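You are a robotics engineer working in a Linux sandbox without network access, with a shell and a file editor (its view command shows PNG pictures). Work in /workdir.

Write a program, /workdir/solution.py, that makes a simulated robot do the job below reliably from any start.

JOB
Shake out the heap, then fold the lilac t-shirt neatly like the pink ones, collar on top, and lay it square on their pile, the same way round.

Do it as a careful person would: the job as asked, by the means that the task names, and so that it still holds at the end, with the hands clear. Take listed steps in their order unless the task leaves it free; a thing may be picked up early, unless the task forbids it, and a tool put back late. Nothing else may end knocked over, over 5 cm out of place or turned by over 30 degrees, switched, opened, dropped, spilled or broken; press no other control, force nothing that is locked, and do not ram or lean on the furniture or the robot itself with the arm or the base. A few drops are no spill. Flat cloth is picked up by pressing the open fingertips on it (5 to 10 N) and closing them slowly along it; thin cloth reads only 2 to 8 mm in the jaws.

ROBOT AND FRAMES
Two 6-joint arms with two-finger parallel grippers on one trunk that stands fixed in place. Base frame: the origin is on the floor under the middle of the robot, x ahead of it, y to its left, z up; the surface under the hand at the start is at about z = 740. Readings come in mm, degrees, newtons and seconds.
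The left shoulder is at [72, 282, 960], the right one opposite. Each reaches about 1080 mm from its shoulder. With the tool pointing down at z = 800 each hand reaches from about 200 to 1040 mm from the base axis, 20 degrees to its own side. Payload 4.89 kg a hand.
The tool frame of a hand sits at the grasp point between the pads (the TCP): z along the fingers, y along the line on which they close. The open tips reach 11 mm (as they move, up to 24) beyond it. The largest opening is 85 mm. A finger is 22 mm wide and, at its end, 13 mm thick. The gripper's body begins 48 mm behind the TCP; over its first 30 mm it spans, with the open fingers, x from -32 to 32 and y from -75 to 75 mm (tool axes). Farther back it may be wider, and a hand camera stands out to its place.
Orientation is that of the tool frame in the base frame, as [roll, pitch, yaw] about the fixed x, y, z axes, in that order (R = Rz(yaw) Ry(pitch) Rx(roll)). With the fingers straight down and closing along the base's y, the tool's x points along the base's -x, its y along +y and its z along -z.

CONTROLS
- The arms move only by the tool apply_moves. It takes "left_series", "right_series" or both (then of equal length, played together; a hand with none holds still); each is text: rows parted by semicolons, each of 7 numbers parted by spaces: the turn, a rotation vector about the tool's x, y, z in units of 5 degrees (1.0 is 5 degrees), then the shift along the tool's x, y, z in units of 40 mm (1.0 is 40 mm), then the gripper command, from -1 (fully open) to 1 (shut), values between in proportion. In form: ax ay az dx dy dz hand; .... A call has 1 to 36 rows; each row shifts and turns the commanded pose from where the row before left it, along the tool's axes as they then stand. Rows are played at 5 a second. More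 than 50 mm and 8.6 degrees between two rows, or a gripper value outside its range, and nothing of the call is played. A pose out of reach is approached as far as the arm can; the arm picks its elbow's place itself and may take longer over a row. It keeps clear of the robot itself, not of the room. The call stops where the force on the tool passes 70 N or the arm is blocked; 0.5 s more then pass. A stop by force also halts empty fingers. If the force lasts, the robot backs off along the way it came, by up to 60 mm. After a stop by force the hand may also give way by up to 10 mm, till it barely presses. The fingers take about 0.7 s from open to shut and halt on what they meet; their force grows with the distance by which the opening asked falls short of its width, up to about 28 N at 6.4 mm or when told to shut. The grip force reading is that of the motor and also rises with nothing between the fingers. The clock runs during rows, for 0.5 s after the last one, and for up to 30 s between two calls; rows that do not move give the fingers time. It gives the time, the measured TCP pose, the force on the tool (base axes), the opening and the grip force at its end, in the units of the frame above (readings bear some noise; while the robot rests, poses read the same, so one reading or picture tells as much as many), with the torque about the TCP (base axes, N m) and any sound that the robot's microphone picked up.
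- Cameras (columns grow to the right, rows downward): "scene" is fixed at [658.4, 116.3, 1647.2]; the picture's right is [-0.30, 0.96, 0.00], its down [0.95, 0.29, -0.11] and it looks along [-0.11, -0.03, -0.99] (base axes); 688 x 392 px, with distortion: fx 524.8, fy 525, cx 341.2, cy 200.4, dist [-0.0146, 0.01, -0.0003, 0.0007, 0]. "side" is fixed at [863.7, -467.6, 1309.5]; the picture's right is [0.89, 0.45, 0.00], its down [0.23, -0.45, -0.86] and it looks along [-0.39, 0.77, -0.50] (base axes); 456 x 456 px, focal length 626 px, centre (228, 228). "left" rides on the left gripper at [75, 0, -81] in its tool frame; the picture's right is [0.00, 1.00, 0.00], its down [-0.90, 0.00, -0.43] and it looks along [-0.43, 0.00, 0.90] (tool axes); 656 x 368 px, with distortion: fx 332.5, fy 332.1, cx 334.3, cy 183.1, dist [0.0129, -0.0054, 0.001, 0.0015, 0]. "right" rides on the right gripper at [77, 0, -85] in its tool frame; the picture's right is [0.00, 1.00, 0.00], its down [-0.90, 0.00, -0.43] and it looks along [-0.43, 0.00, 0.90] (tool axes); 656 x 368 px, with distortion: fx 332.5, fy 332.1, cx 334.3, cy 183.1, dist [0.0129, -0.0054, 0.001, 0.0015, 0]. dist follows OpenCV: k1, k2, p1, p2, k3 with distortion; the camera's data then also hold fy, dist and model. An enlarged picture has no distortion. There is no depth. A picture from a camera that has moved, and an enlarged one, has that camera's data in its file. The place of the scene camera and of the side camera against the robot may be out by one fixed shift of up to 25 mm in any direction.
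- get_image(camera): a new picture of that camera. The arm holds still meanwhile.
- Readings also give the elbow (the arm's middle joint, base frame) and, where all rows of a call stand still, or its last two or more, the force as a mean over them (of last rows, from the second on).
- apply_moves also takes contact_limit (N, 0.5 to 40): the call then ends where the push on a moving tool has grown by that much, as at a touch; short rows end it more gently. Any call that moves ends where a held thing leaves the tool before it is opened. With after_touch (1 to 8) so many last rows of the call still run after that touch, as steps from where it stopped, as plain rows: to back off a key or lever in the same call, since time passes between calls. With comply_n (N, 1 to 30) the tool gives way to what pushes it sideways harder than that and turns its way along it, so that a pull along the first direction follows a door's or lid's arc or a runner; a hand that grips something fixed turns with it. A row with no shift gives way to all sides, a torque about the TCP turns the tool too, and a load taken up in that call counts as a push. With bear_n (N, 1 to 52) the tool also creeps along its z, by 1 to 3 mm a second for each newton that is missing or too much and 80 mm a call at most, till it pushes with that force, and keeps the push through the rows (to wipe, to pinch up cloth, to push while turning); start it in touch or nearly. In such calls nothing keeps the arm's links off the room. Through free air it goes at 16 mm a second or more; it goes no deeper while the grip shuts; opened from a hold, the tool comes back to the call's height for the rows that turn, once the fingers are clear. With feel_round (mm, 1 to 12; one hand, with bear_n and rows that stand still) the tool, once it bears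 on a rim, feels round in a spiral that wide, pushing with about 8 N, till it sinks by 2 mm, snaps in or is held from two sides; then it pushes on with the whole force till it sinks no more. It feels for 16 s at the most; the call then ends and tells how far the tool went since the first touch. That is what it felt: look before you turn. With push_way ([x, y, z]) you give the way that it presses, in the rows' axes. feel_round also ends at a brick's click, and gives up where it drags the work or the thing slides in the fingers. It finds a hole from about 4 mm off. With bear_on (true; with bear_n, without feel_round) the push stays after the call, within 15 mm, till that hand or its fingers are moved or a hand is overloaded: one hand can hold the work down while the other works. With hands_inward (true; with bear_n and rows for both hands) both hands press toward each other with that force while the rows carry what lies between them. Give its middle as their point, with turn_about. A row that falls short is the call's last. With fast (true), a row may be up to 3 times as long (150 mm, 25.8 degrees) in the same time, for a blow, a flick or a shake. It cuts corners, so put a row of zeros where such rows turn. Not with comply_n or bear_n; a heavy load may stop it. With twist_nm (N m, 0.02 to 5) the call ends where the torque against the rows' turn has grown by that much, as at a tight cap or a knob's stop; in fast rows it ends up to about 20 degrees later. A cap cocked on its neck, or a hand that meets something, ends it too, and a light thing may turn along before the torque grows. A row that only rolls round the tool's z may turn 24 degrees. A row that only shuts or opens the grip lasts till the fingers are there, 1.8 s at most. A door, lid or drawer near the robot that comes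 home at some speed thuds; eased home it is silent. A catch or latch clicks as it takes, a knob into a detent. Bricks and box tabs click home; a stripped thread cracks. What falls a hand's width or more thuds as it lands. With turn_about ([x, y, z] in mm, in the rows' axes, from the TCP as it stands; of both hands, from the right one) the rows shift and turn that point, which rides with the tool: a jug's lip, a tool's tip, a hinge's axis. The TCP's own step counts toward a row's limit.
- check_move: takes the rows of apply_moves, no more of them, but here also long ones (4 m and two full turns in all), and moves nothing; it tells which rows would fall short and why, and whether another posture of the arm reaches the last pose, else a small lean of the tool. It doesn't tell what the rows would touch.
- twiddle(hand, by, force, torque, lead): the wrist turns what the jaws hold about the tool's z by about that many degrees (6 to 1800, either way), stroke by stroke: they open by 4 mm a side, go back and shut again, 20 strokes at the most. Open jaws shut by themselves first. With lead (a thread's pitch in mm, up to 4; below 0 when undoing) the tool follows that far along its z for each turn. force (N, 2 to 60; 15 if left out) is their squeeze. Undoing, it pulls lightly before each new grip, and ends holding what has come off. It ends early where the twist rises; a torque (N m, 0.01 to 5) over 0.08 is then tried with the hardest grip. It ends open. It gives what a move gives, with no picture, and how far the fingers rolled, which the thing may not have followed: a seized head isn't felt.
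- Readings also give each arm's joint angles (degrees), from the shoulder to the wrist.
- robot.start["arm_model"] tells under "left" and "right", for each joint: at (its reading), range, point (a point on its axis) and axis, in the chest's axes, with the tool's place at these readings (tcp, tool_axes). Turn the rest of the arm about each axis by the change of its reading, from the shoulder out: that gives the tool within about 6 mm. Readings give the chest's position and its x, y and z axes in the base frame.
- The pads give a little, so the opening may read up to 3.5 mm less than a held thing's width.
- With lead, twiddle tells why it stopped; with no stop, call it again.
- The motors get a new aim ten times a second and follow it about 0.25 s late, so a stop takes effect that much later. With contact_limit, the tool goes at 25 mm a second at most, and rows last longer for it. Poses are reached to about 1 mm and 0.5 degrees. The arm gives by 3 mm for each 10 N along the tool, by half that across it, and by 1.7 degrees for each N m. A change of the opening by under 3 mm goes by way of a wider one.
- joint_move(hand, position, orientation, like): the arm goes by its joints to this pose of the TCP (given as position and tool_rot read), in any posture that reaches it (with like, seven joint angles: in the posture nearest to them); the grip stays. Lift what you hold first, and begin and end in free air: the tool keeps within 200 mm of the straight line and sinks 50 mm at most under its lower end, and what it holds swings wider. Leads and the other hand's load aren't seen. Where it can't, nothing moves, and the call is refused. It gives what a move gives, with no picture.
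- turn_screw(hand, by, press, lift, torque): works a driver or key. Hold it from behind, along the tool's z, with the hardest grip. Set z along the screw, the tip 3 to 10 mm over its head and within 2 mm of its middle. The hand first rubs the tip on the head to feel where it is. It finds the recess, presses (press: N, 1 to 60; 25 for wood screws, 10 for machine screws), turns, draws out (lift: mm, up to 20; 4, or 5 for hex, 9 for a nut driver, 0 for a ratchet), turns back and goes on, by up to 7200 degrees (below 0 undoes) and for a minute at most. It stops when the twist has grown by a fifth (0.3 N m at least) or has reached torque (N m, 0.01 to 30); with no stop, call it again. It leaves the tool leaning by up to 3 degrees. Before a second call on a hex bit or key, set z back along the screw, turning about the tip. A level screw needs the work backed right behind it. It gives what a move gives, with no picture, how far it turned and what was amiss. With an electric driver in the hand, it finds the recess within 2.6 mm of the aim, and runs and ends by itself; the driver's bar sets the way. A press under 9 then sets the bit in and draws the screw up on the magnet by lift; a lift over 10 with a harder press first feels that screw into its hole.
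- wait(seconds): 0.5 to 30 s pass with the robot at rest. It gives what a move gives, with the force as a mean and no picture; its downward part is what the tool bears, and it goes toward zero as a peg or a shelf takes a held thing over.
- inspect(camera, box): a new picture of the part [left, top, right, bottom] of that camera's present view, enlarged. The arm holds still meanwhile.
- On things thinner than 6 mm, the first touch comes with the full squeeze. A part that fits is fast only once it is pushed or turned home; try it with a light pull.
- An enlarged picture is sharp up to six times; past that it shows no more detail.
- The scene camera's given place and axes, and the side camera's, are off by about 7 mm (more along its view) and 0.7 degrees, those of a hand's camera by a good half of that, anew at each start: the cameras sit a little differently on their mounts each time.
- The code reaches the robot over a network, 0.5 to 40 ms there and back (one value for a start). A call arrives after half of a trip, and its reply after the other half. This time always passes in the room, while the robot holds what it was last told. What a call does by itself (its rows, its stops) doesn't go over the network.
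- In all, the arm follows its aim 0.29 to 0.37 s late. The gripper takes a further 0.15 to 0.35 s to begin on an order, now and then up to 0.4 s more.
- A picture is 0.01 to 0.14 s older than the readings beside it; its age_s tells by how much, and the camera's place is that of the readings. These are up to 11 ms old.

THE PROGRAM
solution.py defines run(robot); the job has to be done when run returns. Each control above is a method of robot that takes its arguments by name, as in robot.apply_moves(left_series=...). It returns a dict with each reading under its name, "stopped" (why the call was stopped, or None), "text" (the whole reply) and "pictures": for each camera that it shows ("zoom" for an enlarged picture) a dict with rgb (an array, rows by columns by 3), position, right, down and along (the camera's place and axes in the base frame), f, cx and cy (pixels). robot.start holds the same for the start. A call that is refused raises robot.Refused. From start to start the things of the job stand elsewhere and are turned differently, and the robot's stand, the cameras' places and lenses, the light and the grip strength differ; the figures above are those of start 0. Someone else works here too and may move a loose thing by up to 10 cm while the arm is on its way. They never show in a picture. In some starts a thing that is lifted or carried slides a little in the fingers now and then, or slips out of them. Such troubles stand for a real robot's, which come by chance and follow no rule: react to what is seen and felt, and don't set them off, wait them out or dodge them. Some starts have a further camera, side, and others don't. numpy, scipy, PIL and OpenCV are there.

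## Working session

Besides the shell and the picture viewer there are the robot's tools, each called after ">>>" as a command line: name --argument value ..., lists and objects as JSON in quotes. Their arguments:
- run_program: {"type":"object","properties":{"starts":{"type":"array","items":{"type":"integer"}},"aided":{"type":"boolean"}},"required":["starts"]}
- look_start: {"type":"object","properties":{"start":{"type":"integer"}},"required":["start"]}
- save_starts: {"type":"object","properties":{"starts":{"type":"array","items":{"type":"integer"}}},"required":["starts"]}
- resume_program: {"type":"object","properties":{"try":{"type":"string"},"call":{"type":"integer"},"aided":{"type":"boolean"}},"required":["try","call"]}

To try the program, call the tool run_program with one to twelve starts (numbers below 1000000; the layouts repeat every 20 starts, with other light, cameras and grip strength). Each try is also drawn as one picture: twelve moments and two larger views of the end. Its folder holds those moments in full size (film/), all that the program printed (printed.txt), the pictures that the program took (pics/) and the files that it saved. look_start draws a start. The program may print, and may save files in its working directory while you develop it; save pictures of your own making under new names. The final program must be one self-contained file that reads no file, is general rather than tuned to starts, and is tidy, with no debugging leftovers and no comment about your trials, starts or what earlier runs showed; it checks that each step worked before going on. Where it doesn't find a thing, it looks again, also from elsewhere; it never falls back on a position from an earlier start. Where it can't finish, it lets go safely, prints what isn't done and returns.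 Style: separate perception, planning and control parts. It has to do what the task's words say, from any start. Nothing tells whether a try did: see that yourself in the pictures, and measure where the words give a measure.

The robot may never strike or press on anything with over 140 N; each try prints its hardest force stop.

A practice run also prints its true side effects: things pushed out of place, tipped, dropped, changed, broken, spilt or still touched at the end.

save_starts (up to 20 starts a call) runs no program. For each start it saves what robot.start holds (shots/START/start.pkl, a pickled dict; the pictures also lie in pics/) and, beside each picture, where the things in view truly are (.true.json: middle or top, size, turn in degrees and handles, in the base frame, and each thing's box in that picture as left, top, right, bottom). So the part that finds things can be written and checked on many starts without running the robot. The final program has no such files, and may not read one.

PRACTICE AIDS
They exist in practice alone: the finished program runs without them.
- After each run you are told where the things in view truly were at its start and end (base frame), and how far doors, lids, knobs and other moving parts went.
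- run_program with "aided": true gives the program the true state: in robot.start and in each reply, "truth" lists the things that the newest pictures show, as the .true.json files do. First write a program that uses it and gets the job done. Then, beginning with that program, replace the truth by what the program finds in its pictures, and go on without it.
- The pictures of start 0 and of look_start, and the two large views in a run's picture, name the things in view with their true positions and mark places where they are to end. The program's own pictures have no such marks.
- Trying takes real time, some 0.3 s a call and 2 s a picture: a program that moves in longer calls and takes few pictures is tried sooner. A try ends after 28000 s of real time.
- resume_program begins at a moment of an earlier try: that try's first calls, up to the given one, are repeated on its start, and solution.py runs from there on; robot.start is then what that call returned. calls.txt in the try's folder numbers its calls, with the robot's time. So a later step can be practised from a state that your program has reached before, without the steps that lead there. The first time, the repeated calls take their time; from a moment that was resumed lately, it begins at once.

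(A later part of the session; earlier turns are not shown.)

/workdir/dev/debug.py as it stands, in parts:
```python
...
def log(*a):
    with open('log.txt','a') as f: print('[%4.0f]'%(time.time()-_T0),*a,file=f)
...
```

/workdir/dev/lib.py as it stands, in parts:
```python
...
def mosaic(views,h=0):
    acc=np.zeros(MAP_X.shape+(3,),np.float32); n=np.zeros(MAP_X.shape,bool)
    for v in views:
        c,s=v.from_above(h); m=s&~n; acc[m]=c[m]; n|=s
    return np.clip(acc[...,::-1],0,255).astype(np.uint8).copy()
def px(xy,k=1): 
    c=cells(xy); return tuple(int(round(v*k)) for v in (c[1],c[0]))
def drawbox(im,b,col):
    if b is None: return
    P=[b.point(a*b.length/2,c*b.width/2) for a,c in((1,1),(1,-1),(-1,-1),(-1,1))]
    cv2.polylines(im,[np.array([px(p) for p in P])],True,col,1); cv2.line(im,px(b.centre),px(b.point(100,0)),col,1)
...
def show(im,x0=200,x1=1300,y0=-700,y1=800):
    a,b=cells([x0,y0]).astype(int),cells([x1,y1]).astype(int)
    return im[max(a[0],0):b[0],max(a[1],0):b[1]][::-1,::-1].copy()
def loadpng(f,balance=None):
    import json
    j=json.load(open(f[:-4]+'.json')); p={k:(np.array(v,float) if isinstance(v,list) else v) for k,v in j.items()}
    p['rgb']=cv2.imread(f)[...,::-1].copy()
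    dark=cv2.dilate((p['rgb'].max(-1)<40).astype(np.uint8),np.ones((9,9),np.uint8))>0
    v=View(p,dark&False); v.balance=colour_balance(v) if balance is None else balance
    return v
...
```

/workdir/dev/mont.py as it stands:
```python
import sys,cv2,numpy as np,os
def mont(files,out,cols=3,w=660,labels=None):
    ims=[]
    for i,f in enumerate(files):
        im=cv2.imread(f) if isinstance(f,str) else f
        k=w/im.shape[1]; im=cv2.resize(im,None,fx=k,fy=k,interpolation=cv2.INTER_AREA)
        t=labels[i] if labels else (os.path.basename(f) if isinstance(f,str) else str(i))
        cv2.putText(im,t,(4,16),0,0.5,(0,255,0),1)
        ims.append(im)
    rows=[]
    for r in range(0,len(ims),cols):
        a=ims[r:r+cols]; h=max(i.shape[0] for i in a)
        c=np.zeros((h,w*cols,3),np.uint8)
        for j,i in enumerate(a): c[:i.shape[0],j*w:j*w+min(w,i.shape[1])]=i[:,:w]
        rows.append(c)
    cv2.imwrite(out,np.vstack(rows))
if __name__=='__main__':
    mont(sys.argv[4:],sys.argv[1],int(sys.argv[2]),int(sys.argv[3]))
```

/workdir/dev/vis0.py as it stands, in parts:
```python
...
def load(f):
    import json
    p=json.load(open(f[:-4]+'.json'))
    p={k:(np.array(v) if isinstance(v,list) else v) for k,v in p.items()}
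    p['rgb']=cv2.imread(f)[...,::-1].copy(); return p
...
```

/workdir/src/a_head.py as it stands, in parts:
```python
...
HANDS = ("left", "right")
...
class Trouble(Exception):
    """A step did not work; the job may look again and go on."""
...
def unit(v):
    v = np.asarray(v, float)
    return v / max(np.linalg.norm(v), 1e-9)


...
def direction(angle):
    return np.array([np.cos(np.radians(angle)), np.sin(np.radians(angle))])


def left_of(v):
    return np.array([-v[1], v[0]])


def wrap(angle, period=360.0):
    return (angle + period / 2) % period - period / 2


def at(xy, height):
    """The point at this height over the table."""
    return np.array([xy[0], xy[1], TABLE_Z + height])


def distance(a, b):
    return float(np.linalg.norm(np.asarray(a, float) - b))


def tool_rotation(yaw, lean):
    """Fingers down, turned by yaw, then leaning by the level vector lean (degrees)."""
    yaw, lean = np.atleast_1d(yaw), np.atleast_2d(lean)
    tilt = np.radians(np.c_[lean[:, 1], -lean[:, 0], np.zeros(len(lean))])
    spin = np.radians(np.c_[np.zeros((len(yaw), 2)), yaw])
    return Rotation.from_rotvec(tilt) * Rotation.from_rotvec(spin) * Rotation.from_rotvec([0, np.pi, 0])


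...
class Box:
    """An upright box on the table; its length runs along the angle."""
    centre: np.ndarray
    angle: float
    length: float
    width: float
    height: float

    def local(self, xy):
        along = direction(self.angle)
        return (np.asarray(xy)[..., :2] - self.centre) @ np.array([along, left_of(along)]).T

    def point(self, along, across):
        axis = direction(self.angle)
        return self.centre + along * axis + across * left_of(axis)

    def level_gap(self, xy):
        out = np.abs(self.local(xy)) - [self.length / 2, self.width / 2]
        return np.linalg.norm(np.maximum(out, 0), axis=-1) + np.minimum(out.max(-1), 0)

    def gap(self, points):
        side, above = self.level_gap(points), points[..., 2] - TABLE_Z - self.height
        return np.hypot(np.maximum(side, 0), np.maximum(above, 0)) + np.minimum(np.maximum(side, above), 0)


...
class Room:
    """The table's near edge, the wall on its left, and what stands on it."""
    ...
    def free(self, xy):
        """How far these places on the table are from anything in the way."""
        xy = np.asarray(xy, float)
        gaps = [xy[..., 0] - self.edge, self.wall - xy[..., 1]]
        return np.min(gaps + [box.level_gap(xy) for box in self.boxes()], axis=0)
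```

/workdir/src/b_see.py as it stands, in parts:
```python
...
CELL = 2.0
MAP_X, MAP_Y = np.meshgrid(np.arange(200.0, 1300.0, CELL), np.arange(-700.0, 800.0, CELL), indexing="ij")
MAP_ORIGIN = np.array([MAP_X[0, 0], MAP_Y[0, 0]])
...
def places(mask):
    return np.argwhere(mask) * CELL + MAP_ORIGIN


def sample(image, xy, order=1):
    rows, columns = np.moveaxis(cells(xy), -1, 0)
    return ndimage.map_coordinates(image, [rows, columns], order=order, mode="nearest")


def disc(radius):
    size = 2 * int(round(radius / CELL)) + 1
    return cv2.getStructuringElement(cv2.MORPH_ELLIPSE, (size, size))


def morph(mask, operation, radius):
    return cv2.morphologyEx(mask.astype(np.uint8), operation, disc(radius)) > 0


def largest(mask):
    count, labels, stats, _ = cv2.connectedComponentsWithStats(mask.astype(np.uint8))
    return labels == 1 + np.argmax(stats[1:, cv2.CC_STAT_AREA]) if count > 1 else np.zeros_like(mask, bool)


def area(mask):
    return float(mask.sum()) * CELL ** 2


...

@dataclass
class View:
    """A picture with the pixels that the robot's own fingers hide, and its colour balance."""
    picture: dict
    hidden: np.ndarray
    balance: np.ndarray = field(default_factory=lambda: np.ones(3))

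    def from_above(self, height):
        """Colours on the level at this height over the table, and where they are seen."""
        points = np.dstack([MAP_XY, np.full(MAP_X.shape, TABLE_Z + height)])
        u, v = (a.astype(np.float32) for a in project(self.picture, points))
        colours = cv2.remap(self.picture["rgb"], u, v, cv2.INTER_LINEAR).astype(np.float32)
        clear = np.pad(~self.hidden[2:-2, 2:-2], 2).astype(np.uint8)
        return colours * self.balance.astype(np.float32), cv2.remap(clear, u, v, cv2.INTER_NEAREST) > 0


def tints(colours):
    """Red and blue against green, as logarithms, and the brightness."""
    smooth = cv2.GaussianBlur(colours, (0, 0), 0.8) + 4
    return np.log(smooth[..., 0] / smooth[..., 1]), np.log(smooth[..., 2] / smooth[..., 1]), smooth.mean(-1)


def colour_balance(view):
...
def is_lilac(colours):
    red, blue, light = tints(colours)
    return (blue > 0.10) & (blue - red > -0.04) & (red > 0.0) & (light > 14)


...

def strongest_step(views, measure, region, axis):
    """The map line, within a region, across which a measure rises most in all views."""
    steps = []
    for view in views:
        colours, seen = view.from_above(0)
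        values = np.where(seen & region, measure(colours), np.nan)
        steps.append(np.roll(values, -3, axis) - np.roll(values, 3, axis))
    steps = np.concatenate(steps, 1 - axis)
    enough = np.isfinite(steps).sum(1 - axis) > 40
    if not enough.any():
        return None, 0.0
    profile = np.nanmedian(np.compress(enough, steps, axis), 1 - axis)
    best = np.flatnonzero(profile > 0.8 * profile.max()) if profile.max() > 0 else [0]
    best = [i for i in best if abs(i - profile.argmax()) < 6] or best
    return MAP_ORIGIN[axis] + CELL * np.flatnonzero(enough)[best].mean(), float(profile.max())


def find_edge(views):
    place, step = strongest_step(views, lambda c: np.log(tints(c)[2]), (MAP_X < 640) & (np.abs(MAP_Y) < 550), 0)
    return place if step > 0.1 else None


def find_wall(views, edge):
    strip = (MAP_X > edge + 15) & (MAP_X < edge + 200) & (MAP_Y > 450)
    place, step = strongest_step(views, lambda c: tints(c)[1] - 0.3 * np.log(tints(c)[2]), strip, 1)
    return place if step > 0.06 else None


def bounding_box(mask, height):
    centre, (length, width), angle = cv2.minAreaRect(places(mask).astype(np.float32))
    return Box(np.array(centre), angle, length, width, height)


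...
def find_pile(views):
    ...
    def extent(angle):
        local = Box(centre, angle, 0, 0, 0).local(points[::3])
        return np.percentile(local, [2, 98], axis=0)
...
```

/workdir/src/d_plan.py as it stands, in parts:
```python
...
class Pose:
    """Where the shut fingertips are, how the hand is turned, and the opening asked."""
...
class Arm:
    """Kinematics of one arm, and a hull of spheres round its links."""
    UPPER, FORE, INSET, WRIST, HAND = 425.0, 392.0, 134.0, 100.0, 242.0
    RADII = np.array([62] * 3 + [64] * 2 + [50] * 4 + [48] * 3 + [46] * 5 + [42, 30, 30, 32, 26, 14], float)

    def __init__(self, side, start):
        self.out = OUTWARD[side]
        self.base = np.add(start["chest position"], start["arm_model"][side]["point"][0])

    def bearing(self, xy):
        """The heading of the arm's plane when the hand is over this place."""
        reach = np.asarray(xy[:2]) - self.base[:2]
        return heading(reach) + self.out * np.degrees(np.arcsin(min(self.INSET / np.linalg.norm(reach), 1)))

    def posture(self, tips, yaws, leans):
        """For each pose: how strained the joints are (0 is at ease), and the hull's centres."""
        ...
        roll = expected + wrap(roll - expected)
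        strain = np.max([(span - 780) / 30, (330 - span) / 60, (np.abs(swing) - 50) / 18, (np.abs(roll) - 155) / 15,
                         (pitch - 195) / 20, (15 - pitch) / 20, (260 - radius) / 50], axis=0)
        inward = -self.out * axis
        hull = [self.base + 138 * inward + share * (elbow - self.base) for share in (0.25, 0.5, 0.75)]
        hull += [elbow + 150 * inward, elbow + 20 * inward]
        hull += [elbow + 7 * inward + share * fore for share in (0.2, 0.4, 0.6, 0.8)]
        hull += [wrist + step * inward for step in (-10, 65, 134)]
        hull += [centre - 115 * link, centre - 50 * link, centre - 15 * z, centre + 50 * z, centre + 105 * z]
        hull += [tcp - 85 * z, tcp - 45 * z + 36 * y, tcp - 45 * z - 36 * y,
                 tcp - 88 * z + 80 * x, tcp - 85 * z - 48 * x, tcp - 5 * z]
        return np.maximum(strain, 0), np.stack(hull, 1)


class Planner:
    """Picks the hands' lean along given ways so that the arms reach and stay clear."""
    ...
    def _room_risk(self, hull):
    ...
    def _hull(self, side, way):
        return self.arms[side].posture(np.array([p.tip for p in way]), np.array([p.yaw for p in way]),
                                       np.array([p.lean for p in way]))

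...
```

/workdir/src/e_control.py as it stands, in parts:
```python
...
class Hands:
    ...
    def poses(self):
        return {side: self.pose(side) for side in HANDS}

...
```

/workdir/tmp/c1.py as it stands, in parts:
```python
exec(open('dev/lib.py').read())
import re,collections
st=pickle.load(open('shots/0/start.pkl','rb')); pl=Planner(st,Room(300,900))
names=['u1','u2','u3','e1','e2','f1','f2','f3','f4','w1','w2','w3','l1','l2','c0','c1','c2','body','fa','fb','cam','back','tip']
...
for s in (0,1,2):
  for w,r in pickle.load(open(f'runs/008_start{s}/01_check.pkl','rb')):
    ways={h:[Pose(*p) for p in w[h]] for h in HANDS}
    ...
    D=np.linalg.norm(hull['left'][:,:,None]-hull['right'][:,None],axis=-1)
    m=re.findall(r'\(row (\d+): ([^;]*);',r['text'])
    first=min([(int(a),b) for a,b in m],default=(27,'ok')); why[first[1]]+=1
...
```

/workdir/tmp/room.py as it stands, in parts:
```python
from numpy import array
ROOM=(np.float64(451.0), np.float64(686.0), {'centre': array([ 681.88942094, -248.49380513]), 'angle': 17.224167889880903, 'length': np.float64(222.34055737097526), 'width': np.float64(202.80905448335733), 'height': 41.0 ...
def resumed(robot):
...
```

```bash
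cd /workdir; cat > tmp/c2.py <<'E'
exec(open('dev/lib.py').read())
import re,inspect
st=pickle.load(open('shots/0/start.pkl','rb')); pl=Planner(st,Room(300,900))
names=['u1','u2','u3','e1','e2','f1','f2','f3','f4','w1','w2','w3','l1','l2','c0','c1','c2','body','fa','fb','cam','back','tip']
def frames(h,way):
    H=pl._hull(h,way)[1]; F=tool_rotation(np.array([p.yaw for p in way]),np.array([p.lean for p in way])).as_matrix()
    link=(H[:,13]-H[:,12])/65; inward=(H[:,11]-H[:,10])/69
    return H,F,link,inward
S=[]
for s in (0,1,2):
  for w,r in pickle.load(open(f'runs/008_start{s}/01_check.pkl','rb')):
    m=re.findall(r'\(row (\d+): ([^;]*);',r['text']); k,b=min([(int(a),b) for a,b in m],default=(27,'ok'))
    if 'joint' in b: continue
    fr={h:frames(h,[Pose(*p) for p in w[h]]) for h in HANDS}
    for i in range(max(k-7,0),min(k,26)): S.append((i==k-1,[[a[i] for a in fr[h]] for h in HANDS]))
y=np.array([s[0] for s in S]); A=[[np.array([s[1][h][k] for s in S]) for k in range(4)] for h in (0,1)]
# parameters: radii + shifts of some spheres
sh=[('c0','z'),('c1','z'),('c2','z'),('l1','link'),('l2','link'),('w3','in'),('w1','in'),('e1','in'),('u3','in'),('cam','x'),('cam','z'),('back','x'),('back','z'),('body','z'),('tip','z')]
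def hull(h,p):
    H,F,link,inw=A[h]; H=H.copy(); v={'x':F[...,0],'z':F[...,2],'link':link,'in':inw}
    for (n,a),t in zip(sh,p): H[:,names.index(n)]+=t*v[a]
    return H
def gaps(p):
    R=p[:23].copy(); R[19]=R[18]
    a,b=hull(0,p[23:]),hull(1,p[23:])
    D=np.sqrt(np.maximum((a**2).sum(-1)[:,:,None]+(b**2).sum(-1)[:,None]-2*a@b.transpose(0,2,1),0))
    return (D-R[:,None]-R).min((1,2))
p0=np.r_[Arm.RADII,np.zeros(len(sh))]
def res(p):
    g=gaps(p); return np.r_[np.where(y,2*np.maximum(g+3,0),np.maximum(3-g,0)),0.3*(p-p0)]
r=optimize.least_squares(res,p0,diff_step=None,x_scale=10,max_nfev=25,loss='soft_l1',f_scale=10)
p=r.x; print(dict(zip(names,p[:23].round()))); print(dict(zip(map(str,sh),p[23:].round())))
for q in (p0,p):
    g=gaps(q); print(np.percentile(g[y],[0,10,50,90,97,100]).round(),np.percentile(g[~y],[0,2,10,50]).round())
E
python3 tmp/c2.py | sed 's/np.float64//g'
```

```text
{'u1': (54.0), 'u2': (59.0), 'u3': (78.0), 'e1': (73.0), 'e2': (64.0), 'f1': (50.0), 'f2': (66.0), 'f3': (20.0), 'f4': (9.0), 'w1': (-10.0), 'w2': (-19.0), 'w3': (16.0), 'l1': (14.0), 'l2': (-13.0), 'c0': (41.0), 'c1': (9.0), 'c2': (41.0), 'body': (-3.0), 'fa': (22.0), 'fb': (30.0), 'cam': (3.0), 'back': (8.0), 'tip': (19.0)}
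{"('c0', 'z')": (-33.0), "('c1', 'z')": (-18.0), "('c2', 'z')": (-2.0), "('l1', 'link')": (-62.0), "('l2', 'link')": (-27.0), "('w3', 'in')": (55.0), "('w1', 'in')": (10.0), "('e1', 'in')": (4.0), "('u3', 'in')": (17.0), "('cam', 'x')": (2.0), "('cam', 'z')": (6.0), "('back', 'x')": (-16.0), "('back', 'z')": (4.0), "('body', 'z')": (-12.0), "('tip', 'z')": (62.0)}
[-49. -22.  -5.  17.  30.  42.] [-81. -58. -12.  35.]
[-41. -18.  -0.  17.  25.  42.] [-70. -26.   1.  44.]
```

```bash
cd /workdir; cat > dev/rooms.py <<'E'
import json
def true_room(s):
    things={}
    for f in glob.glob(f'/workdir/shots/{s}/pics/*.true.json'):
        for t in json.load(open(f))['things']: things[(t['name'],t.get('centre',[0,0,0])[2]>760)]=t
    p=things[('folded pink t-shirt',True)]; b=things.get(('white laundry basket',True)); h=[t for k,t in things.items() if 'lilac' in k[0]][0]
    edge=round((h['centre'][0]-232)/50)*50; wall=h['centre'][1]+490
    f=f'/workdir/runs/006_start{s}/01_room.pkl'; r=None
    if os.path.exists(f) and os.path.getsize(f): r=pickle.load(open(f,'rb')); edge,wall=r[:2]
    basket=Box(np.array(b['centre'][:2]),b['yaw'],300,230,100) if b else (Box(**r[3]) if r else Box(np.array([edge+400,wall-170.]),0,300,230,100))
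    return Room(edge,wall,Box(np.array(p['centre'][:2]),p['yaw']+90,250,225,41),basket)
E
python3 - <<'E'
import re
p='/workdir/src/d_plan.py'; s=open(p).read()
s=s.replace("RADII = np.array([62] * 3 + [64] * 2 + [50] * 4 + [48] * 3 + [46] * 5 + [42, 30, 30, 32, 26, 14], float)","RADII = np.array([62, 62, 70, 72, 64] + [50] * 4 + [48] * 3 + [46] * 5 + [42, 30, 30, 32, 26, 14], float)")
s=s.replace("centre - 15 * z, centre + 50 * z","centre - 28 * z, centre + 40 * z")
open(p,'w').write(s)
E
cat > tmp/s1.py <<'E'
exec(open('dev/lib.py').read()); exec(open('dev/rooms.py').read())
import time
st=pickle.load(open('shots/0/start.pkl','rb'))
half=np.array([(0,55),(38,152),(117,266),(207,208),(195,172),(465,174)],float)
poly=np.vstack([half,half[::-1]*[1,-1]])
pts=np.vstack([np.linspace(a,b,max(int(distance(a,b)/40),1),endpoint=False) for a,b in zip(poly,np.roll(poly,-1,0))])
def options(pl,h,xys,closing):
    br=pl.arms[h].bearing(xys[0]); yaws=[br+wrap(closing-90-br)+t for t in(-180,0,180) if abs(wrap(closing-90-br)+t)<150]
    Y=np.repeat(yaws,9); L=np.concatenate([np.outer([0,12,-12,24,-24,36,-36,48,-48],direction(y)) for y in yaws])
    out=[]
    for xy in xys:
        s,hull=pl.arms[h].posture(np.tile(at(xy,5),(len(Y),1)),Y,L); out.append((np.maximum(s,pl._room_risk(hull)),hull.astype(np.float32)))
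    return out,np.repeat(np.arange(len(yaws)),9)
def pair(pl,a,b,closing):
    best=9
    for l,r in((a,b),(b,a)):
        (A,ia),(B,ib)=options(pl,'left',l,closing),options(pl,'right',r,closing)
        if min(max(x[0].min() for x in A),9)>best or max(x[0].min() for x in B)>best: continue
        T=0
        for (ra,ha),(rb,hb) in zip(A,B):
            f,g=ha.reshape(-1,3),hb.reshape(-1,3)
            D=np.sqrt(np.maximum((f**2).sum(1)[:,None]+(g**2).sum(1)-2*f@g.T,0)).reshape(len(ha),23,len(hb),23)-Arm.RADII[:,None,None].astype(np.float32)-Arm.RADII.astype(np.float32)
            R=np.maximum(np.maximum(ra[:,None],rb),(55-D.min((1,3)))/35)
            T=np.maximum(T,R.reshape(-1,9,len(rb)//9,9).min((1,3)))
        best=min(best,T.min())
    return best
def single(pl,a,closing):
    return min(max(x[0].min() for x in options(pl,h,a,closing)[0]) for h in HANDS)
F=104
def risks(pl,S):
    two=[pair(pl,[S.point(160,s*225),S.point(160,s*(2*F-225))],[S.point(445,s*160),S.point(445,s*(2*F-160))],S.angle+90) for s in(1,-1)]
    one=[single(pl,[S.point(d,s*a),S.point(d,s*(2*F-a))],S.angle+90) for s in(1,-1) for d,a in((160,225),(445,160))]
    hf=pair(pl,[S.point(450,75),S.point(20,75)],[S.point(450,-75),S.point(20,-75)],S.angle)
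    return max(two),max(one),hf
for s in map(int,sys.argv[1:]):
    room=true_room(s); pl=Planner(st,room); line=f'{s:2d} e{room.edge:.0f} '
    for ang in range(-180,180,30):
        cand=[]
        for x in np.arange(200,450,20)+room.edge:
            for y in np.arange(-100,300,20):
                S=Box(np.array([x,y])-232*direction(ang),ang,0,0,0)
                W=S.centre+pts[:,:1]*direction(ang)+pts[:,1:]*left_of(direction(ang))
                c=room.free(W).min()
                if c>0: cand.append((min(c,40)-0.1*(x-room.edge),c,S))
        cand.sort(key=lambda t:-t[0]); cand=cand[:12:3]
        if not cand: line+=f'|{ang:4d}      --      '; continue
        res=[(risks(pl,S),c) for _,c,S in cand]; r,c=min(res,key=lambda t:max(t[0]))
        line+=f'|{ang:4d} c{c:2.0f} '+'%.1f %.1f %.1f'%tuple(min(x,9) for x in r)
    print(line,flush=True)
E
time (python3 tmp/s1.py 0 1 2 3 4 5 6 7 8 9 > tmp/o1 & python3 tmp/s1.py 10 11 12 13 14 15 16 17 18 19 > tmp/o2; wait); cat tmp/o1 tmp/o2 | sed 's/ \+/ /g'
```

```text
 0 e501 |-180 c 8 2.2 2.2 3.4|-150 -- |-120 c 2 5.8 3.8 5.4| -90 c 4 2.0 2.0 3.3| -60 c 0 7.5 4.8 3.3| -30 c 0 3.5 1.6 5.7| 0 c 3 2.0 2.0 1.5| 30 c12 5.9 5.7 9.0| 60 c 7 7.5 7.0 6.1| 90 c 7 2.7 2.7 2.7| 120 -- | 150 c27 3.6 2.1 9.0
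 1 e399 |-180 c14 1.5 1.5 0.2|-150 -- |-120 c11 0.7 0.0 4.9| -90 c19 1.9 1.9 2.4| -60 c 1 6.9 3.1 2.2| -30 c 1 2.9 0.9 0.5| 0 c 8 0.7 0.7 0.0| 30 c 3 3.5 3.5 8.9| 60 c10 0.0 0.0 4.0| 90 c13 1.3 0.4 1.5| 120 -- | 150 c 6 3.8 1.1 1.4
 2 e397 |-180 c 7 1.8 1.8 0.0|-150 -- |-120 c 4 3.3 1.1 3.5| -90 c 5 3.9 3.9 2.9| -60 -- | -30 -- | 0 c 8 0.8 0.8 0.1| 30 c14 3.4 2.6 7.8| 60 -- | 90 c 1 1.8 1.8 2.5| 120 -- | 150 -- 
 3 e350 |-180 c16 1.6 1.6 0.0|-150 -- |-120 c 2 2.9 1.1 3.9| -90 c 4 0.0 0.0 1.6| -60 c 1 4.3 0.8 1.5| -30 c 6 1.2 0.6 0.0| 0 c 9 1.4 1.4 0.3| 30 c10 2.7 2.1 7.1| 60 -- | 90 c14 3.2 3.0 1.6| 120 c 5 2.9 2.1 1.2| 150 c12 2.2 0.5 2.7
 4 e450 |-180 c 6 0.7 0.7 1.1|-150 -- |-120 c 1 5.1 3.7 5.6| -90 c 5 1.1 1.1 2.6| -60 c13 6.9 4.7 3.4| -30 c 5 3.3 2.0 2.1| 0 c 8 0.9 0.9 0.0| 30 c 6 4.3 4.3 9.0| 60 c 1 5.7 5.7 5.3| 90 -- | 120 -- | 150 c18 3.6 2.7 5.0
 5 e400 |-180 c13 0.8 0.7 0.0|-150 -- |-120 c 3 2.1 0.0 2.9| -90 c17 0.4 0.4 1.5| -60 c 3 4.2 4.2 4.2| -30 c11 1.7 0.3 4.1| 0 c18 1.1 1.0 0.0| 30 c 0 3.6 2.1 6.6| 60 c 4 0.9 0.3 2.3| 90 c20 0.0 0.0 1.6| 120 -- | 150 c 5 1.4 1.4 2.5
 6 e450 |-180 c25 0.5 0.5 2.8|-150 -- |-120 c16 6.0 4.1 5.6| -90 c 7 0.4 0.4 1.9| -60 c 7 6.6 4.9 3.9| -30 c 1 2.9 0.8 5.2| 0 c28 0.7 0.7 0.3| 30 c 6 3.3 3.3 8.5| 60 c 3 6.6 6.1 5.3| 90 c 7 0.9 0.9 2.1| 120 -- | 150 c 9 3.2 1.4 8.1
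 7 e451 |-180 c 6 2.0 2.0 1.6|-150 -- |-120 c 7 5.1 4.8 7.1| -90 c 2 5.6 5.6 3.2| -60 c 2 7.2 3.4 2.3| -30 c 5 5.3 1.3 5.0| 0 c 8 0.6 0.6 0.3| 30 c19 5.2 5.2 9.0| 60 c 1 5.9 5.9 6.8| 90 c 7 5.5 4.8 2.1| 120 -- | 150 c 6 4.0 1.4 5.7
 8 e500 |-180 c28 1.4 1.4 3.5|-150 -- |-120 c10 4.2 3.8 6.4| -90 c34 2.6 2.6 1.7| -60 c 4 6.9 3.1 2.2| -30 c 6 3.7 0.9 3.9| 0 c19 0.9 0.9 2.6| 30 c21 6.1 6.1 9.0| 60 c 5 3.3 3.3 4.3| 90 c37 4.1 4.0 2.0| 120 c 5 4.6 0.7 2.3| 150 c11 3.6 1.3 3.8
 9 e350 |-180 c 1 2.0 1.9 0.0|-150 -- |-120 c 6 2.5 1.8 5.5| -90 c 1 0.0 0.0 2.8| -60 c 4 5.5 1.7 2.1| -30 c 2 4.1 1.2 3.2| 0 c 8 1.3 1.2 0.4| 30 -- | 60 -- | 90 -- | 120 -- | 150 c 3 3.4 2.5 2.9
10 e497 |-180 c13 2.2 2.2 5.9|-150 -- |-120 -- | -90 -- | -60 -- | -30 c 8 6.7 5.2 9.0| 0 c 8 2.0 2.0 1.4| 30 -- | 60 -- | 90 -- | 120 -- | 150 -- 
11 e293 |-180 c 1 2.4 2.4 0.6|-150 -- |-120 -- | -90 -- | -60 c 8 2.6 0.9 1.3| -30 -- | 0 -- | 30 c 1 2.8 2.8 5.5| 60 -- | 90 -- | 120 -- | 150 c 0 1.6 1.1 0.2
12 e400 |-180 c30 0.8 0.8 1.3|-150 -- |-120 c10 2.1 0.0 3.1| -90 c11 0.0 0.0 1.7| -60 c 4 4.8 3.6 3.2| -30 c 6 1.7 0.6 3.1| 0 c 2 0.8 0.8 0.0| 30 c10 3.6 2.1 6.6| 60 c 5 2.4 1.2 2.1| 90 c26 1.1 1.1 2.0| 120 c 1 4.1 1.4 2.8| 150 c 3 1.8 0.9 5.8
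13 e396 |-180 c 4 0.4 0.4 0.0|-150 -- |-120 c 5 2.1 0.0 3.6| -90 c 4 1.8 1.8 2.6| -60 c20 4.7 2.4 2.2| -30 c 7 2.2 0.6 2.4| 0 c21 0.8 0.8 0.0| 30 c17 3.4 2.6 7.8| 60 c 5 4.1 4.1 4.1| 90 c 1 1.9 1.9 2.0| 120 -- | 150 c13 2.2 1.7 4.1
14 e352 |-180 c24 1.0 1.0 1.0|-150 -- |-120 c10 0.0 0.0 3.7| -90 c24 0.0 0.0 1.3| -60 c 2 2.5 0.0 1.6| -30 c 8 2.7 0.9 0.3| 0 c38 1.1 1.0 0.2| 30 c 6 2.1 2.1 7.6| 60 c12 0.0 0.0 3.1| 90 c14 0.0 0.0 1.1| 120 c10 1.9 0.6 1.2| 150 c11 2.4 1.5 0.2
15 e500 |-180 c26 1.3 1.3 1.9|-150 c 9 3.0 2.1 9.0|-120 c13 3.7 2.1 4.5| -90 c25 2.7 2.7 2.4| -60 c29 7.2 5.0 3.7| -30 c29 3.9 2.3 7.2| 0 c 8 0.7 0.6 1.1| 30 c 5 3.0 2.1 7.3| 60 c 5 4.5 3.9 3.7| 90 c21 3.8 3.8 1.9| 120 c 1 8.5 5.2 5.4| 150 c30 2.5 0.9 8.7
16 e447 |-180 c12 2.5 2.5 5.7|-150 -- |-120 -- | -90 -- | -60 c 3 7.4 5.2 3.9| -30 -- | 0 -- | 30 -- | 60 -- | 90 -- | 120 -- | 150 c11 2.7 2.1 8.0
17 e399 |-180 c 2 1.5 1.5 0.0|-150 -- |-120 c 4 4.5 2.5 4.4| -90 c 0 0.0 0.0 3.1| -60 c 1 5.3 3.1 2.3| -30 c 0 3.0 1.2 4.9| 0 c 3 2.3 2.3 0.0| 30 -- | 60 -- | 90 c 3 3.2 3.2 3.2| 120 -- | 150 c 5 3.0 2.1 6.6
18 e400 |-180 c16 0.7 0.6 0.9|-150 c 4 0.8 0.8 5.0|-120 c 4 1.0 0.0 4.3| -90 c14 0.0 0.0 1.6| -60 c 6 5.7 2.9 2.4| -30 c16 2.9 1.5 0.5| 0 c21 0.8 0.8 0.0| 30 c 2 3.0 2.6 8.0| 60 c12 0.0 0.0 3.4| 90 c24 0.4 0.2 1.9| 120 c 1 3.1 2.2 1.2| 150 c11 3.1 2.1 0.4
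19 e450 |-180 c18 1.2 1.2 4.0|-150 -- |-120 c 1 3.1 3.1 6.3| -90 c 6 0.3 0.3 1.9| -60 c15 8.4 4.7 2.9| -30 c 2 4.6 1.2 2.9| 0 c13 2.0 2.0 1.2| 30 -- | 60 c 2 1.0 1.0 4.9| 90 c10 1.6 0.8 2.1| 120 -- | 150 c 6 4.6 2.8 1.6
real	0m19.911s
user	0m36.425s
sys	0m1.001s
```

```bash
cd /workdir; cat > tmp/s2.py <<'E'
exec(open('dev/lib.py').read()); exec(open('dev/rooms.py').read())
half=np.array([(0,55),(38,152),(117,266),(207,208),(195,172),(465,174)],float)
poly=np.vstack([half,half[::-1]*[1,-1]])
pts=np.vstack([np.linspace(a,b,max(int(distance(a,b)/20),1),endpoint=False) for a,b in zip(poly,np.roll(poly,-1,0))])
ims=[]
for s in range(20):
    room=true_room(s); best=None
    X,Y,A=[g.ravel() for g in np.meshgrid(np.arange(-60,60,10.)+room.edge,np.arange(-50,400,5.),np.arange(-30,16,2.5))]
    D=np.stack([np.cos(np.radians(A)),np.sin(np.radians(A))],1); N=D[:,::-1]*[-1,1]; C=np.c_[X,Y]
    def W(p): p=np.atleast_2d(p); return C[:,None]+p[:,:1]*D[:,None]+p[:,1:]*N[:,None]
    w=W(pts)
    c=np.min([room.basket.level_gap(w).min(1)-5,room.pile.level_gap(w).min(1)-0,w[...,0].min(1)-room.edge+45,
      room.basket.level_gap(W([445,160]))[:,0]-78,room.pile.level_gap(W([[445,-195],[160,-255]])).min(1)-10,W([[160,255],[160,-255]])[...,0].min(1)-room.edge-30],axis=0)
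    i=(np.minimum(c,25)-0.03*(X-room.edge)-0.1*np.abs(A)).argmax()
    print(s,room.edge,'c %.0f neck %.0f,%.0f ang %.0f'%(c[i],X[i]-room.edge,Y[i],A[i]),end=' | ')
    im=np.full(MAP_X.shape+(3,),255,np.uint8); drawbox(im,room.pile,(200,0,255)); drawbox(im,room.basket,(0,0,0))
    cv2.line(im,px((room.edge,-700)),px((room.edge,700)),(0,0,0)); cv2.line(im,px((200,room.wall)),px((1200,room.wall)),(0,0,0))
    cv2.polylines(im,[np.array([px(p) for p in w[i]])],True,(255,0,0),2)
    ims.append(show(im,room.edge-80,room.edge+620,-520,720))
mont(ims,'tmp/a.png',5,300)
E
python3 tmp/s2.py
```

```text
0 501.0 c 11 neck -20,135 ang -10 | 1 399.0 c 25 neck -10,165 ang -8 | 2 397.0 c 27 neck -10,90 ang -8 | 3 350 c 29 neck 0,175 ang -12 | 4 450 c 25 neck 40,145 ang -15 | 5 400 c 27 neck -10,55 ang -5 | 6 450 c 29 neck -10,90 ang -5 | 7 451.0 c 29 neck -10,150 ang -5 | 8 500 c 25 neck -20,85 ang 0 | 9 350.0 c 25 neck -10,180 ang -10 | 10 497.0 c 27 neck 0,110 ang -8 | 11 293.0 c 15 neck -10,215 ang -12 | 12 400 c 25 neck -10,85 ang -8 | 13 396.0 c 26 neck -10,90 ang -5 | 14 352.0 c 28 neck -10,155 ang -5 | 15 500 c 25 neck -10,85 ang -5 | 16 447.0 c 19 neck 0,165 ang -15 | 17 399.0 c 27 neck 0,135 ang -15 | 18 400 c 25 neck -10,135 ang -5 | 19 450 c 25 neck 0,195 ang -12 | 
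```

View /workdir/tmp/a.png

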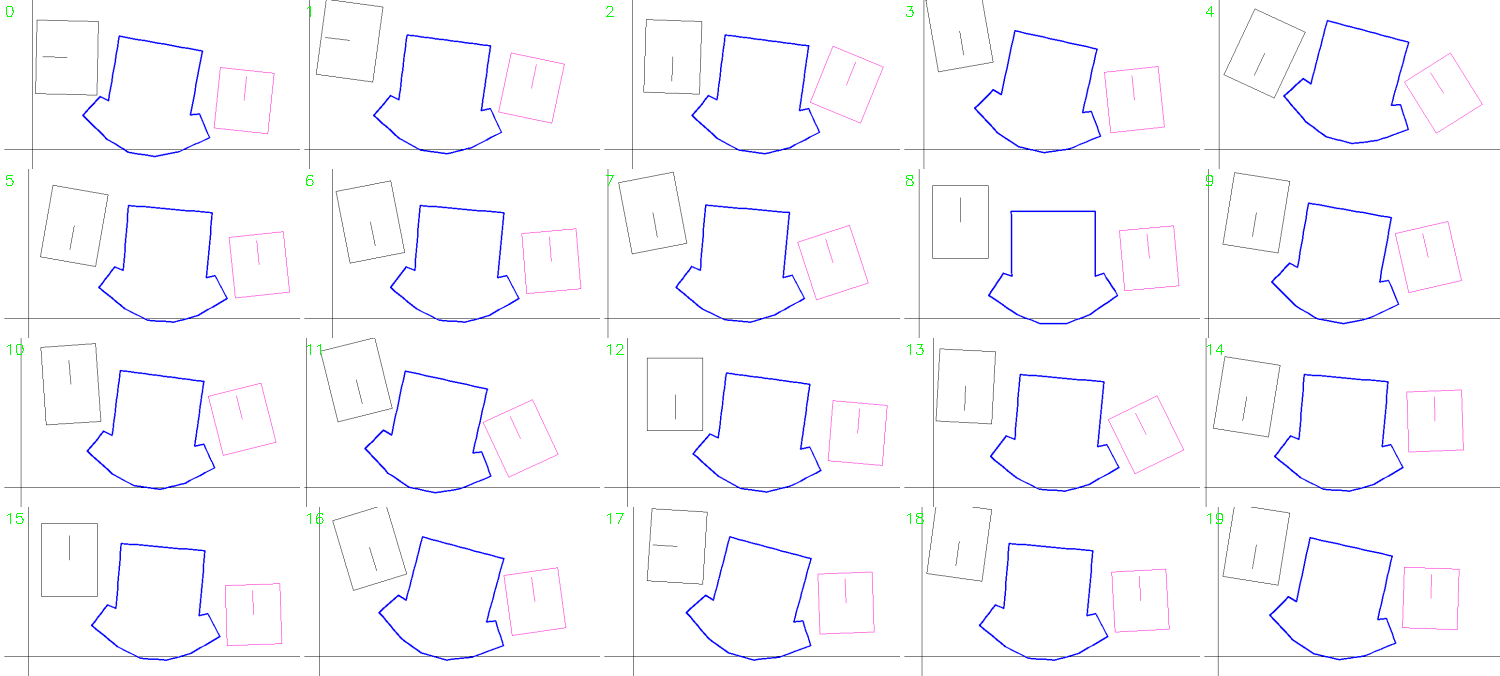

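```bash
cd /workdir
ls runs/006_start4/pics; python3 - <<'E'
exec(open('/workdir/dev/lib.py').read())
ims=[]
for s in (4,11,0):
    for f in ('002_left','003_right'):
        ims.append(cv2.imread(f'/workdir/runs/006_start{s}/pics/{f}.png'))
mont(ims,'/workdir/tmp/a.png',2,656)
E
```

```text
000_left.json
000_left.png
000_right.json
000_right.png
000_scene.json
000_scene.png
000_side.json
000_side.png
002_left.json
002_left.png
003_right.json
003_right.png
```

View /workdir/tmp/a.png

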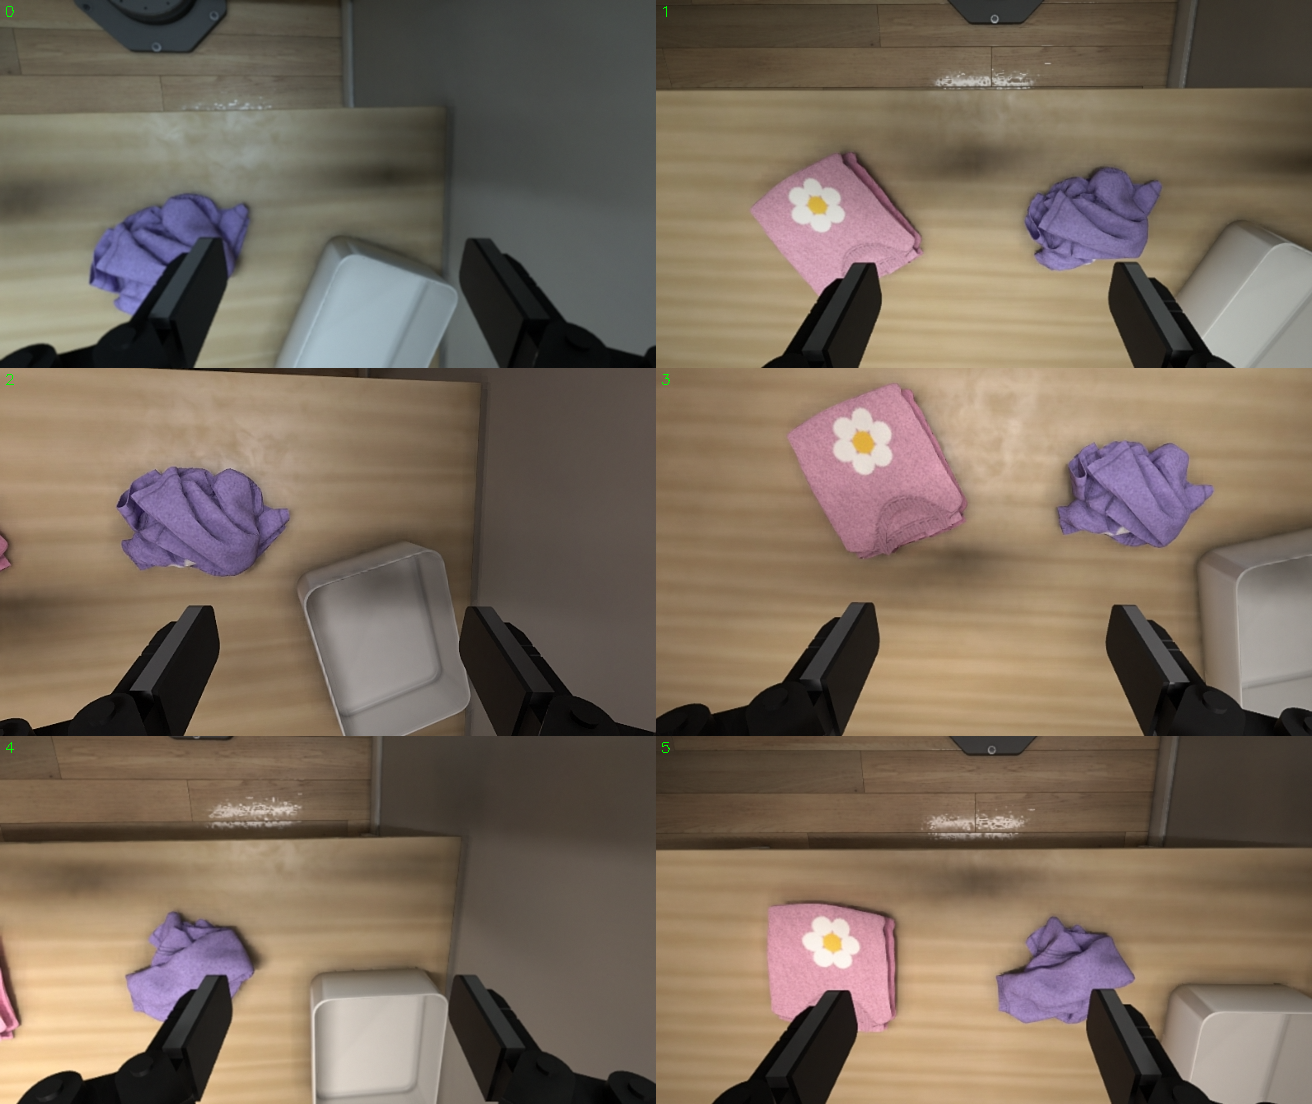

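```bash
cd /workdir; python3 - <<'E'
p='src/b_see.py'; s=open(p).read()
a=s.index('def strongest_step'); b=s.index('def bounding_box')
s=s[:a]+'''def strongest_step(views, measure, region, axis):
    """The map line, within a region, across which a measure rises most in every view that sees it."""
    rises = []
    for view in views:
        colours, seen = view.from_above(0)
        values = np.where(seen & region, measure(colours), np.nan)
        steps = sum(np.roll(values, -k, axis) - np.roll(values, k, axis) for k in (2, 4, 6)) / 3
        enough = np.isfinite(steps).sum(1 - axis) > 40
        rise = np.full(len(enough), np.inf)
        rise[enough] = np.nanmedian(np.compress(enough, steps, axis), 1 - axis)
        rises.append(rise)
    rise = np.nan_to_num(np.min(rises, axis=0), posinf=0.0)
    rise = ndimage.uniform_filter1d(rise, 3)
    return MAP_ORIGIN[axis] + CELL * rise.argmax(), float(rise.max())


def find_edge(views):
    """Lines on the floor shift between views from different places; the table's edge does not."""
    place, step = strongest_step(views, lambda c: np.log(tints(c)[2]), (MAP_X < 640) & (np.abs(MAP_Y) < 550), 0)
    return place if step > 0.05 else None


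def find_wall(views, edge):
    strip = (MAP_X > edge + 15) & (MAP_X < edge + 200) & (MAP_Y > 450)
    place, step = strongest_step(views, lambda c: tints(c)[1] - 0.3 * np.log(tints(c)[2]), strip, 1)
    return place if step > 0.06 else None


'''+s[b:]
open(p,'w').write(s)
p='src/a_head.py'; s=open(p).read()
s=s.replace('''    """An upright box on the table; its length runs along the angle."""
    centre: np.ndarray
    angle: float
    length: float
    width: float
    height: float

    def local(self, xy):
        along = direction(self.angle)
        return (np.asarray(xy)[..., :2] - self.centre) @ np.array([along, left_of(along)]).T

    def point(self, along, across):
        axis = direction(self.angle)
        return self.centre + along * axis + across * left_of(axis)
''','''    """An upright box on the table; its length runs along the angle."""
    length: float
    width: float
    height: float
''').replace('''@dataclass
class Box:''','''@dataclass
class Frame:
    """A place and a heading on the table. Its coordinates are along the heading and to the left of it."""
    centre: np.ndarray
    angle: float

    def axes(self):
        along = direction(self.angle)
        return np.array([along, left_of(along)])

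    def local(self, xy):
        return (np.asarray(xy, float)[..., :2] - self.centre) @ self.axes().T

    def world(self, local):
        return self.centre + np.asarray(local, float) @ self.axes()

    def point(self, along, across):
        return self.world([along, across])


@dataclass
class Box(Frame):''')
open(p,'w').write(s)
p='src/b_see.py'; s=open(p).read()
s=s.replace("Box(centre, angle, 0, 0, 0)","Frame(centre, angle)")
open(p,'w').write(s)
E
cat > src/c_shirt.py <<'E'


# --------------------------------------------------------------------------
# Perception: the shirt
# --------------------------------------------------------------------------

# The flat shirt's landmarks: how far down from the neck, and how far out from the middle.
NECK, SHOULDER, CUFF_TOP, CUFF_LOW, ARMPIT, HEM = (np.array(p, float) for p in (
    (0, 55), (38, 152), (117, 266), (207, 208), (195, 172), (465, 174)))
NAPE = np.array([14.0, 0.0])
SIDES = (1, -1)


def mirrored(points, side):
    return np.asarray(points, float) * [1, side]


@dataclass
class Pattern:
    """Points along a part of the shirt's rim, with their outward normals."""
    points: np.ndarray
    normals: np.ndarray

    @classmethod
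    def along(cls, corners, sides=SIDES):
        """From corners on the left half, listed from the neck to the hem."""
        points, normals = [], []
        for a, b in zip(corners, corners[1:]):
            count = max(int(distance(a, b) / 12), 1)
            points += [a + (k + 0.5) / count * (np.asarray(b) - a) for k in range(count)]
            normals += [left_of(unit(np.asarray(b) - a))] * count
        return cls(*(np.vstack([mirrored(part, side) for side in sides]) for part in (points, normals)))

    def __add__(self, other):
        return Pattern(np.vstack([self.points, other.points]), np.vstack([self.normals, other.normals]))


HEM_MIDDLE = HEM * [1, 0]
WHOLE = Pattern.along([NAPE, NECK, SHOULDER, CUFF_TOP, CUFF_LOW, ARMPIT, HEM, HEM_MIDDLE])
HEM_END = Pattern.along([HEM - [130, 0], HEM, HEM_MIDDLE])
SLEEVES = {side: Pattern.along([NECK, SHOULDER, CUFF_TOP, CUFF_LOW, ARMPIT], [side]) for side in SIDES}


class Silhouette:
    """The lilac shirt as seen from above."""

    def __init__(self, views, height=6.0):
        votes, count = np.zeros(MAP_X.shape, np.float32), np.zeros(MAP_X.shape, np.float32)
        for view in views:
            colours, seen = view.from_above(height)
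            votes += is_lilac(colours) & seen
            count += seen
        lilac = cv2.GaussianBlur(votes / np.maximum(count, 1), (0, 0), 1.5) > 0.5
        self.mask = ndimage.binary_fill_holes(largest(morph(morph(lilac, cv2.MORPH_CLOSE, 4), cv2.MORPH_OPEN, 4)))
        self.area = area(self.mask)
        if self.area < 4000:
            raise Trouble("the lilac shirt is not in sight")
        self.cut_off = area(morph(self.mask, cv2.MORPH_DILATE, 6) & (count == 0)) > 300
        self.flower = largest(morph(self.mask & ~lilac & (count > 0), cv2.MORPH_OPEN, 4))
        self.middle = places(self.mask).mean(0)
        outside, inside = (cv2.distanceTransform(m.astype(np.uint8), cv2.DIST_L2, 5) for m in (~self.mask, self.mask))
        self.gap = cv2.GaussianBlur(CELL * (outside - inside + self.mask - 0.5), (0, 0), 1.0)
        self.slopes = np.gradient(cv2.GaussianBlur(self.gap, (0, 0), 2.0), CELL)
        rim = max(cv2.findContours(self.mask.astype(np.uint8), cv2.RETR_EXTERNAL, cv2.CHAIN_APPROX_NONE)[0], key=len)
        self.rim = rim[:, 0, ::-1] * CELL + MAP_ORIGIN

    def tips(self, radius=36.0):
        """The rim's convex corners and how full of cloth a disc round each is."""
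        kernel = disc(radius).astype(np.float32)
        fullness = sample(cv2.filter2D(self.mask.astype(np.float32), -1, kernel / kernel.sum()), self.rim)
        fullness = ndimage.gaussian_filter1d(fullness, 2, mode="wrap")
        sharp = (fullness <= ndimage.minimum_filter1d(fullness, 25, mode="wrap")) & (fullness < 0.44)
        return self.rim[sharp], fullness[sharp]

    def extreme(self, way, near=None, within=np.inf):
        """The rim's farthest point in a direction, among those near a place."""
        beyond = 0 if near is None else np.maximum(np.linalg.norm(self.rim - near, axis=1) - within, 0)
        return self.rim[np.argmax(self.rim @ unit(way) - 3 * beyond)]

    def inward(self, point, radius=50.0):
        cloth = places(self.mask)
        return unit(cloth[np.linalg.norm(cloth - point, axis=1) < radius].mean(0) - point)

    def _agreement(self, pattern, centres, angles, slack):
        """For each pose and each of the pattern's points: how well the rim runs there, from 0 to 1."""
        cosine, sine = np.cos(np.radians(angles)), np.sin(np.radians(angles))
        axes = np.array([[cosine, sine], [-sine, cosine]]).transpose(2, 0, 1)
        points, normals = centres[:, None] + pattern.points @ axes, pattern.normals @ axes
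        facing = sum(sample(self.slopes[k], points, 0) * normals[..., k] for k in (0, 1))
        return np.clip((facing - 0.5) / 0.35, 0, 1) / (1 + (sample(self.gap, points) / slack) ** 4)

    def match(self, pattern, frame, slack=9.0):
        return float(self._agreement(pattern, frame.centre[None], np.array([frame.angle]), slack).mean())

    def fit(self, pattern, anchor, spots, angles):
        """The shirt's frame that best lays the pattern on the rim, tried with its anchor on each spot."""
        trials = np.array([[*spot, angle] for spot in spots for angle in angles])
        steps = np.array(list(itertools.product((-1, 0, 1), repeat=3)), float)
        shifted = Pattern(pattern.points - anchor, pattern.normals)

        def scores(poses, slack):
            return self._agreement(shifted, poses[:, :2], poses[:, 2], slack).mean(1)
        results = []
        for pose in trials[np.argsort(-scores(trials, 18.0))[:5]]:
            for size, slack in ((12, 16), (8, 12), (5, 9), (3, 7), (2, 6), (1, 5), (1, 5)):
                nearby = pose + steps * [size, size, size / 3]
                pose = nearby[scores(nearby, slack).argmax()]
            results.append(Frame(Frame(pose[:2], pose[2]).world(-anchor), float(wrap(pose[2]))))
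        return max(results, key=lambda frame: self.match(pattern, frame))

    def fit_near(self, pattern, frame):
        anchor = pattern.points.mean(0)
        spots = [frame.world(anchor + [u, v]) for u in range(-100, 101, 25) for v in range(-100, 101, 25)]
        return self.fit(pattern, anchor, spots, frame.angle + np.arange(-18, 19, 6))

    def covers(self, frame, along, across):
        """The share of a rectangle, given by its spans in the frame, that is cloth."""
        grid = np.stack(np.meshgrid(np.linspace(*along, 20), np.linspace(*across, 20)), -1)
        return float((sample(self.gap, frame.world(grid)) < 0).mean())


ALL_ANGLES = np.arange(0.0, 360.0, 6.0)


def find_whole(shape):
    """The best pose of the whole flat shirt."""
    return shape.fit(WHOLE, np.array([225.0, 0.0]), [shape.middle], ALL_ANGLES)


def find_hem(shape):
    """The pose of the shirt's lower part and how surely it lies flat there."""
    tips = shape.tips()[0]
    frames = [shape.fit(HEM_END, mirrored(HEM, side), tips, ALL_ANGLES) for side in SIDES] if len(tips) else []
    return max(((frame, shape.match(HEM_END, frame, 12.0) * shape.covers(frame, (270, 450), (-160, 160)))
                for frame in frames), key=lambda found: found[1], default=(None, 0.0))


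def find_sleeve(shape):
    """The pose of the shirt by one flat sleeve and shoulder, its side, and how sure that is."""
    tips = shape.tips()[0]
    found = []
    for side in SIDES if len(tips) else ():
        frame = shape.fit(SLEEVES[side], mirrored(CUFF_TOP, side), tips, ALL_ANGLES)
        found.append((frame, side, shape.match(SLEEVES[side], frame, 7.0)))
    return max(found, key=lambda entry: entry[2], default=(None, 0, 0.0))
E
cat >> dev/lib.py <<'E'
def drawpat(im,pat,fr,col):
    if fr is None: return
    for p in fr.world(pat.points): cv2.circle(im,px(p),1,col,-1)
E
cat > tmp/v3.py <<'E'
exec(open('dev/lib.py').read())
import time
ims=[];lab=[]
for s in (7,9,2,11,17,10,14):
    V=[loadpng(sorted(glob.glob(f'runs/006_start{s}/pics/*_right.png'))[-1])]
    t=time.time(); sh=Silhouette(V); t1=time.time(); w=find_whole(sh); h,hs=find_hem(sh); f,side,ss=find_sleeve(sh); t2=time.time()
    im=mosaic(V,5); drawpat(im,HEM_END,h,(0,0,255)); drawpat(im,SLEEVES[side],f,(0,255,0))
    for p in sh.tips()[0]: cv2.circle(im,px(p),4,(255,255,255),1)
    ims.append(show(im,300,900,-250,550)); lab.append('%d w%.2f hem %.2f slv %.2f A%d'%(s,sh.match(WHOLE,w),hs,ss,sh.area/1000))
print(t1-t,t2-t1)
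mont(ims,'tmp/a.png',4,400,lab)
for s in (0,1,2,4,7,9,10,11,13,14,16,17):
    V=[loadpng(f'runs/006_start{s}/pics/{n}.png') for n in ('002_left','003_right','005_left','006_right') if os.path.exists(f'runs/006_start{s}/pics/{n}.png')]
    e=find_edge(V); print(s,e,e and find_wall(V,e),end=' | ')
E
python3 tmp/v3.py
```

```text
0.08092355728149414 0.28410792350769043
0 506.0 584.0 | 1 400.0 682.0 | 2 398.0 582.0 | 4 452.0 638.0 | 7 448.0 686.0 | 9 346.0 686.0 | 10 500.0 632.0 | 11 296.0 692.0 | 13 392.0 580.0 | 14 354.0 692.0 | 16 446.0 638.0 | 17 396.0 580.0 | 
```

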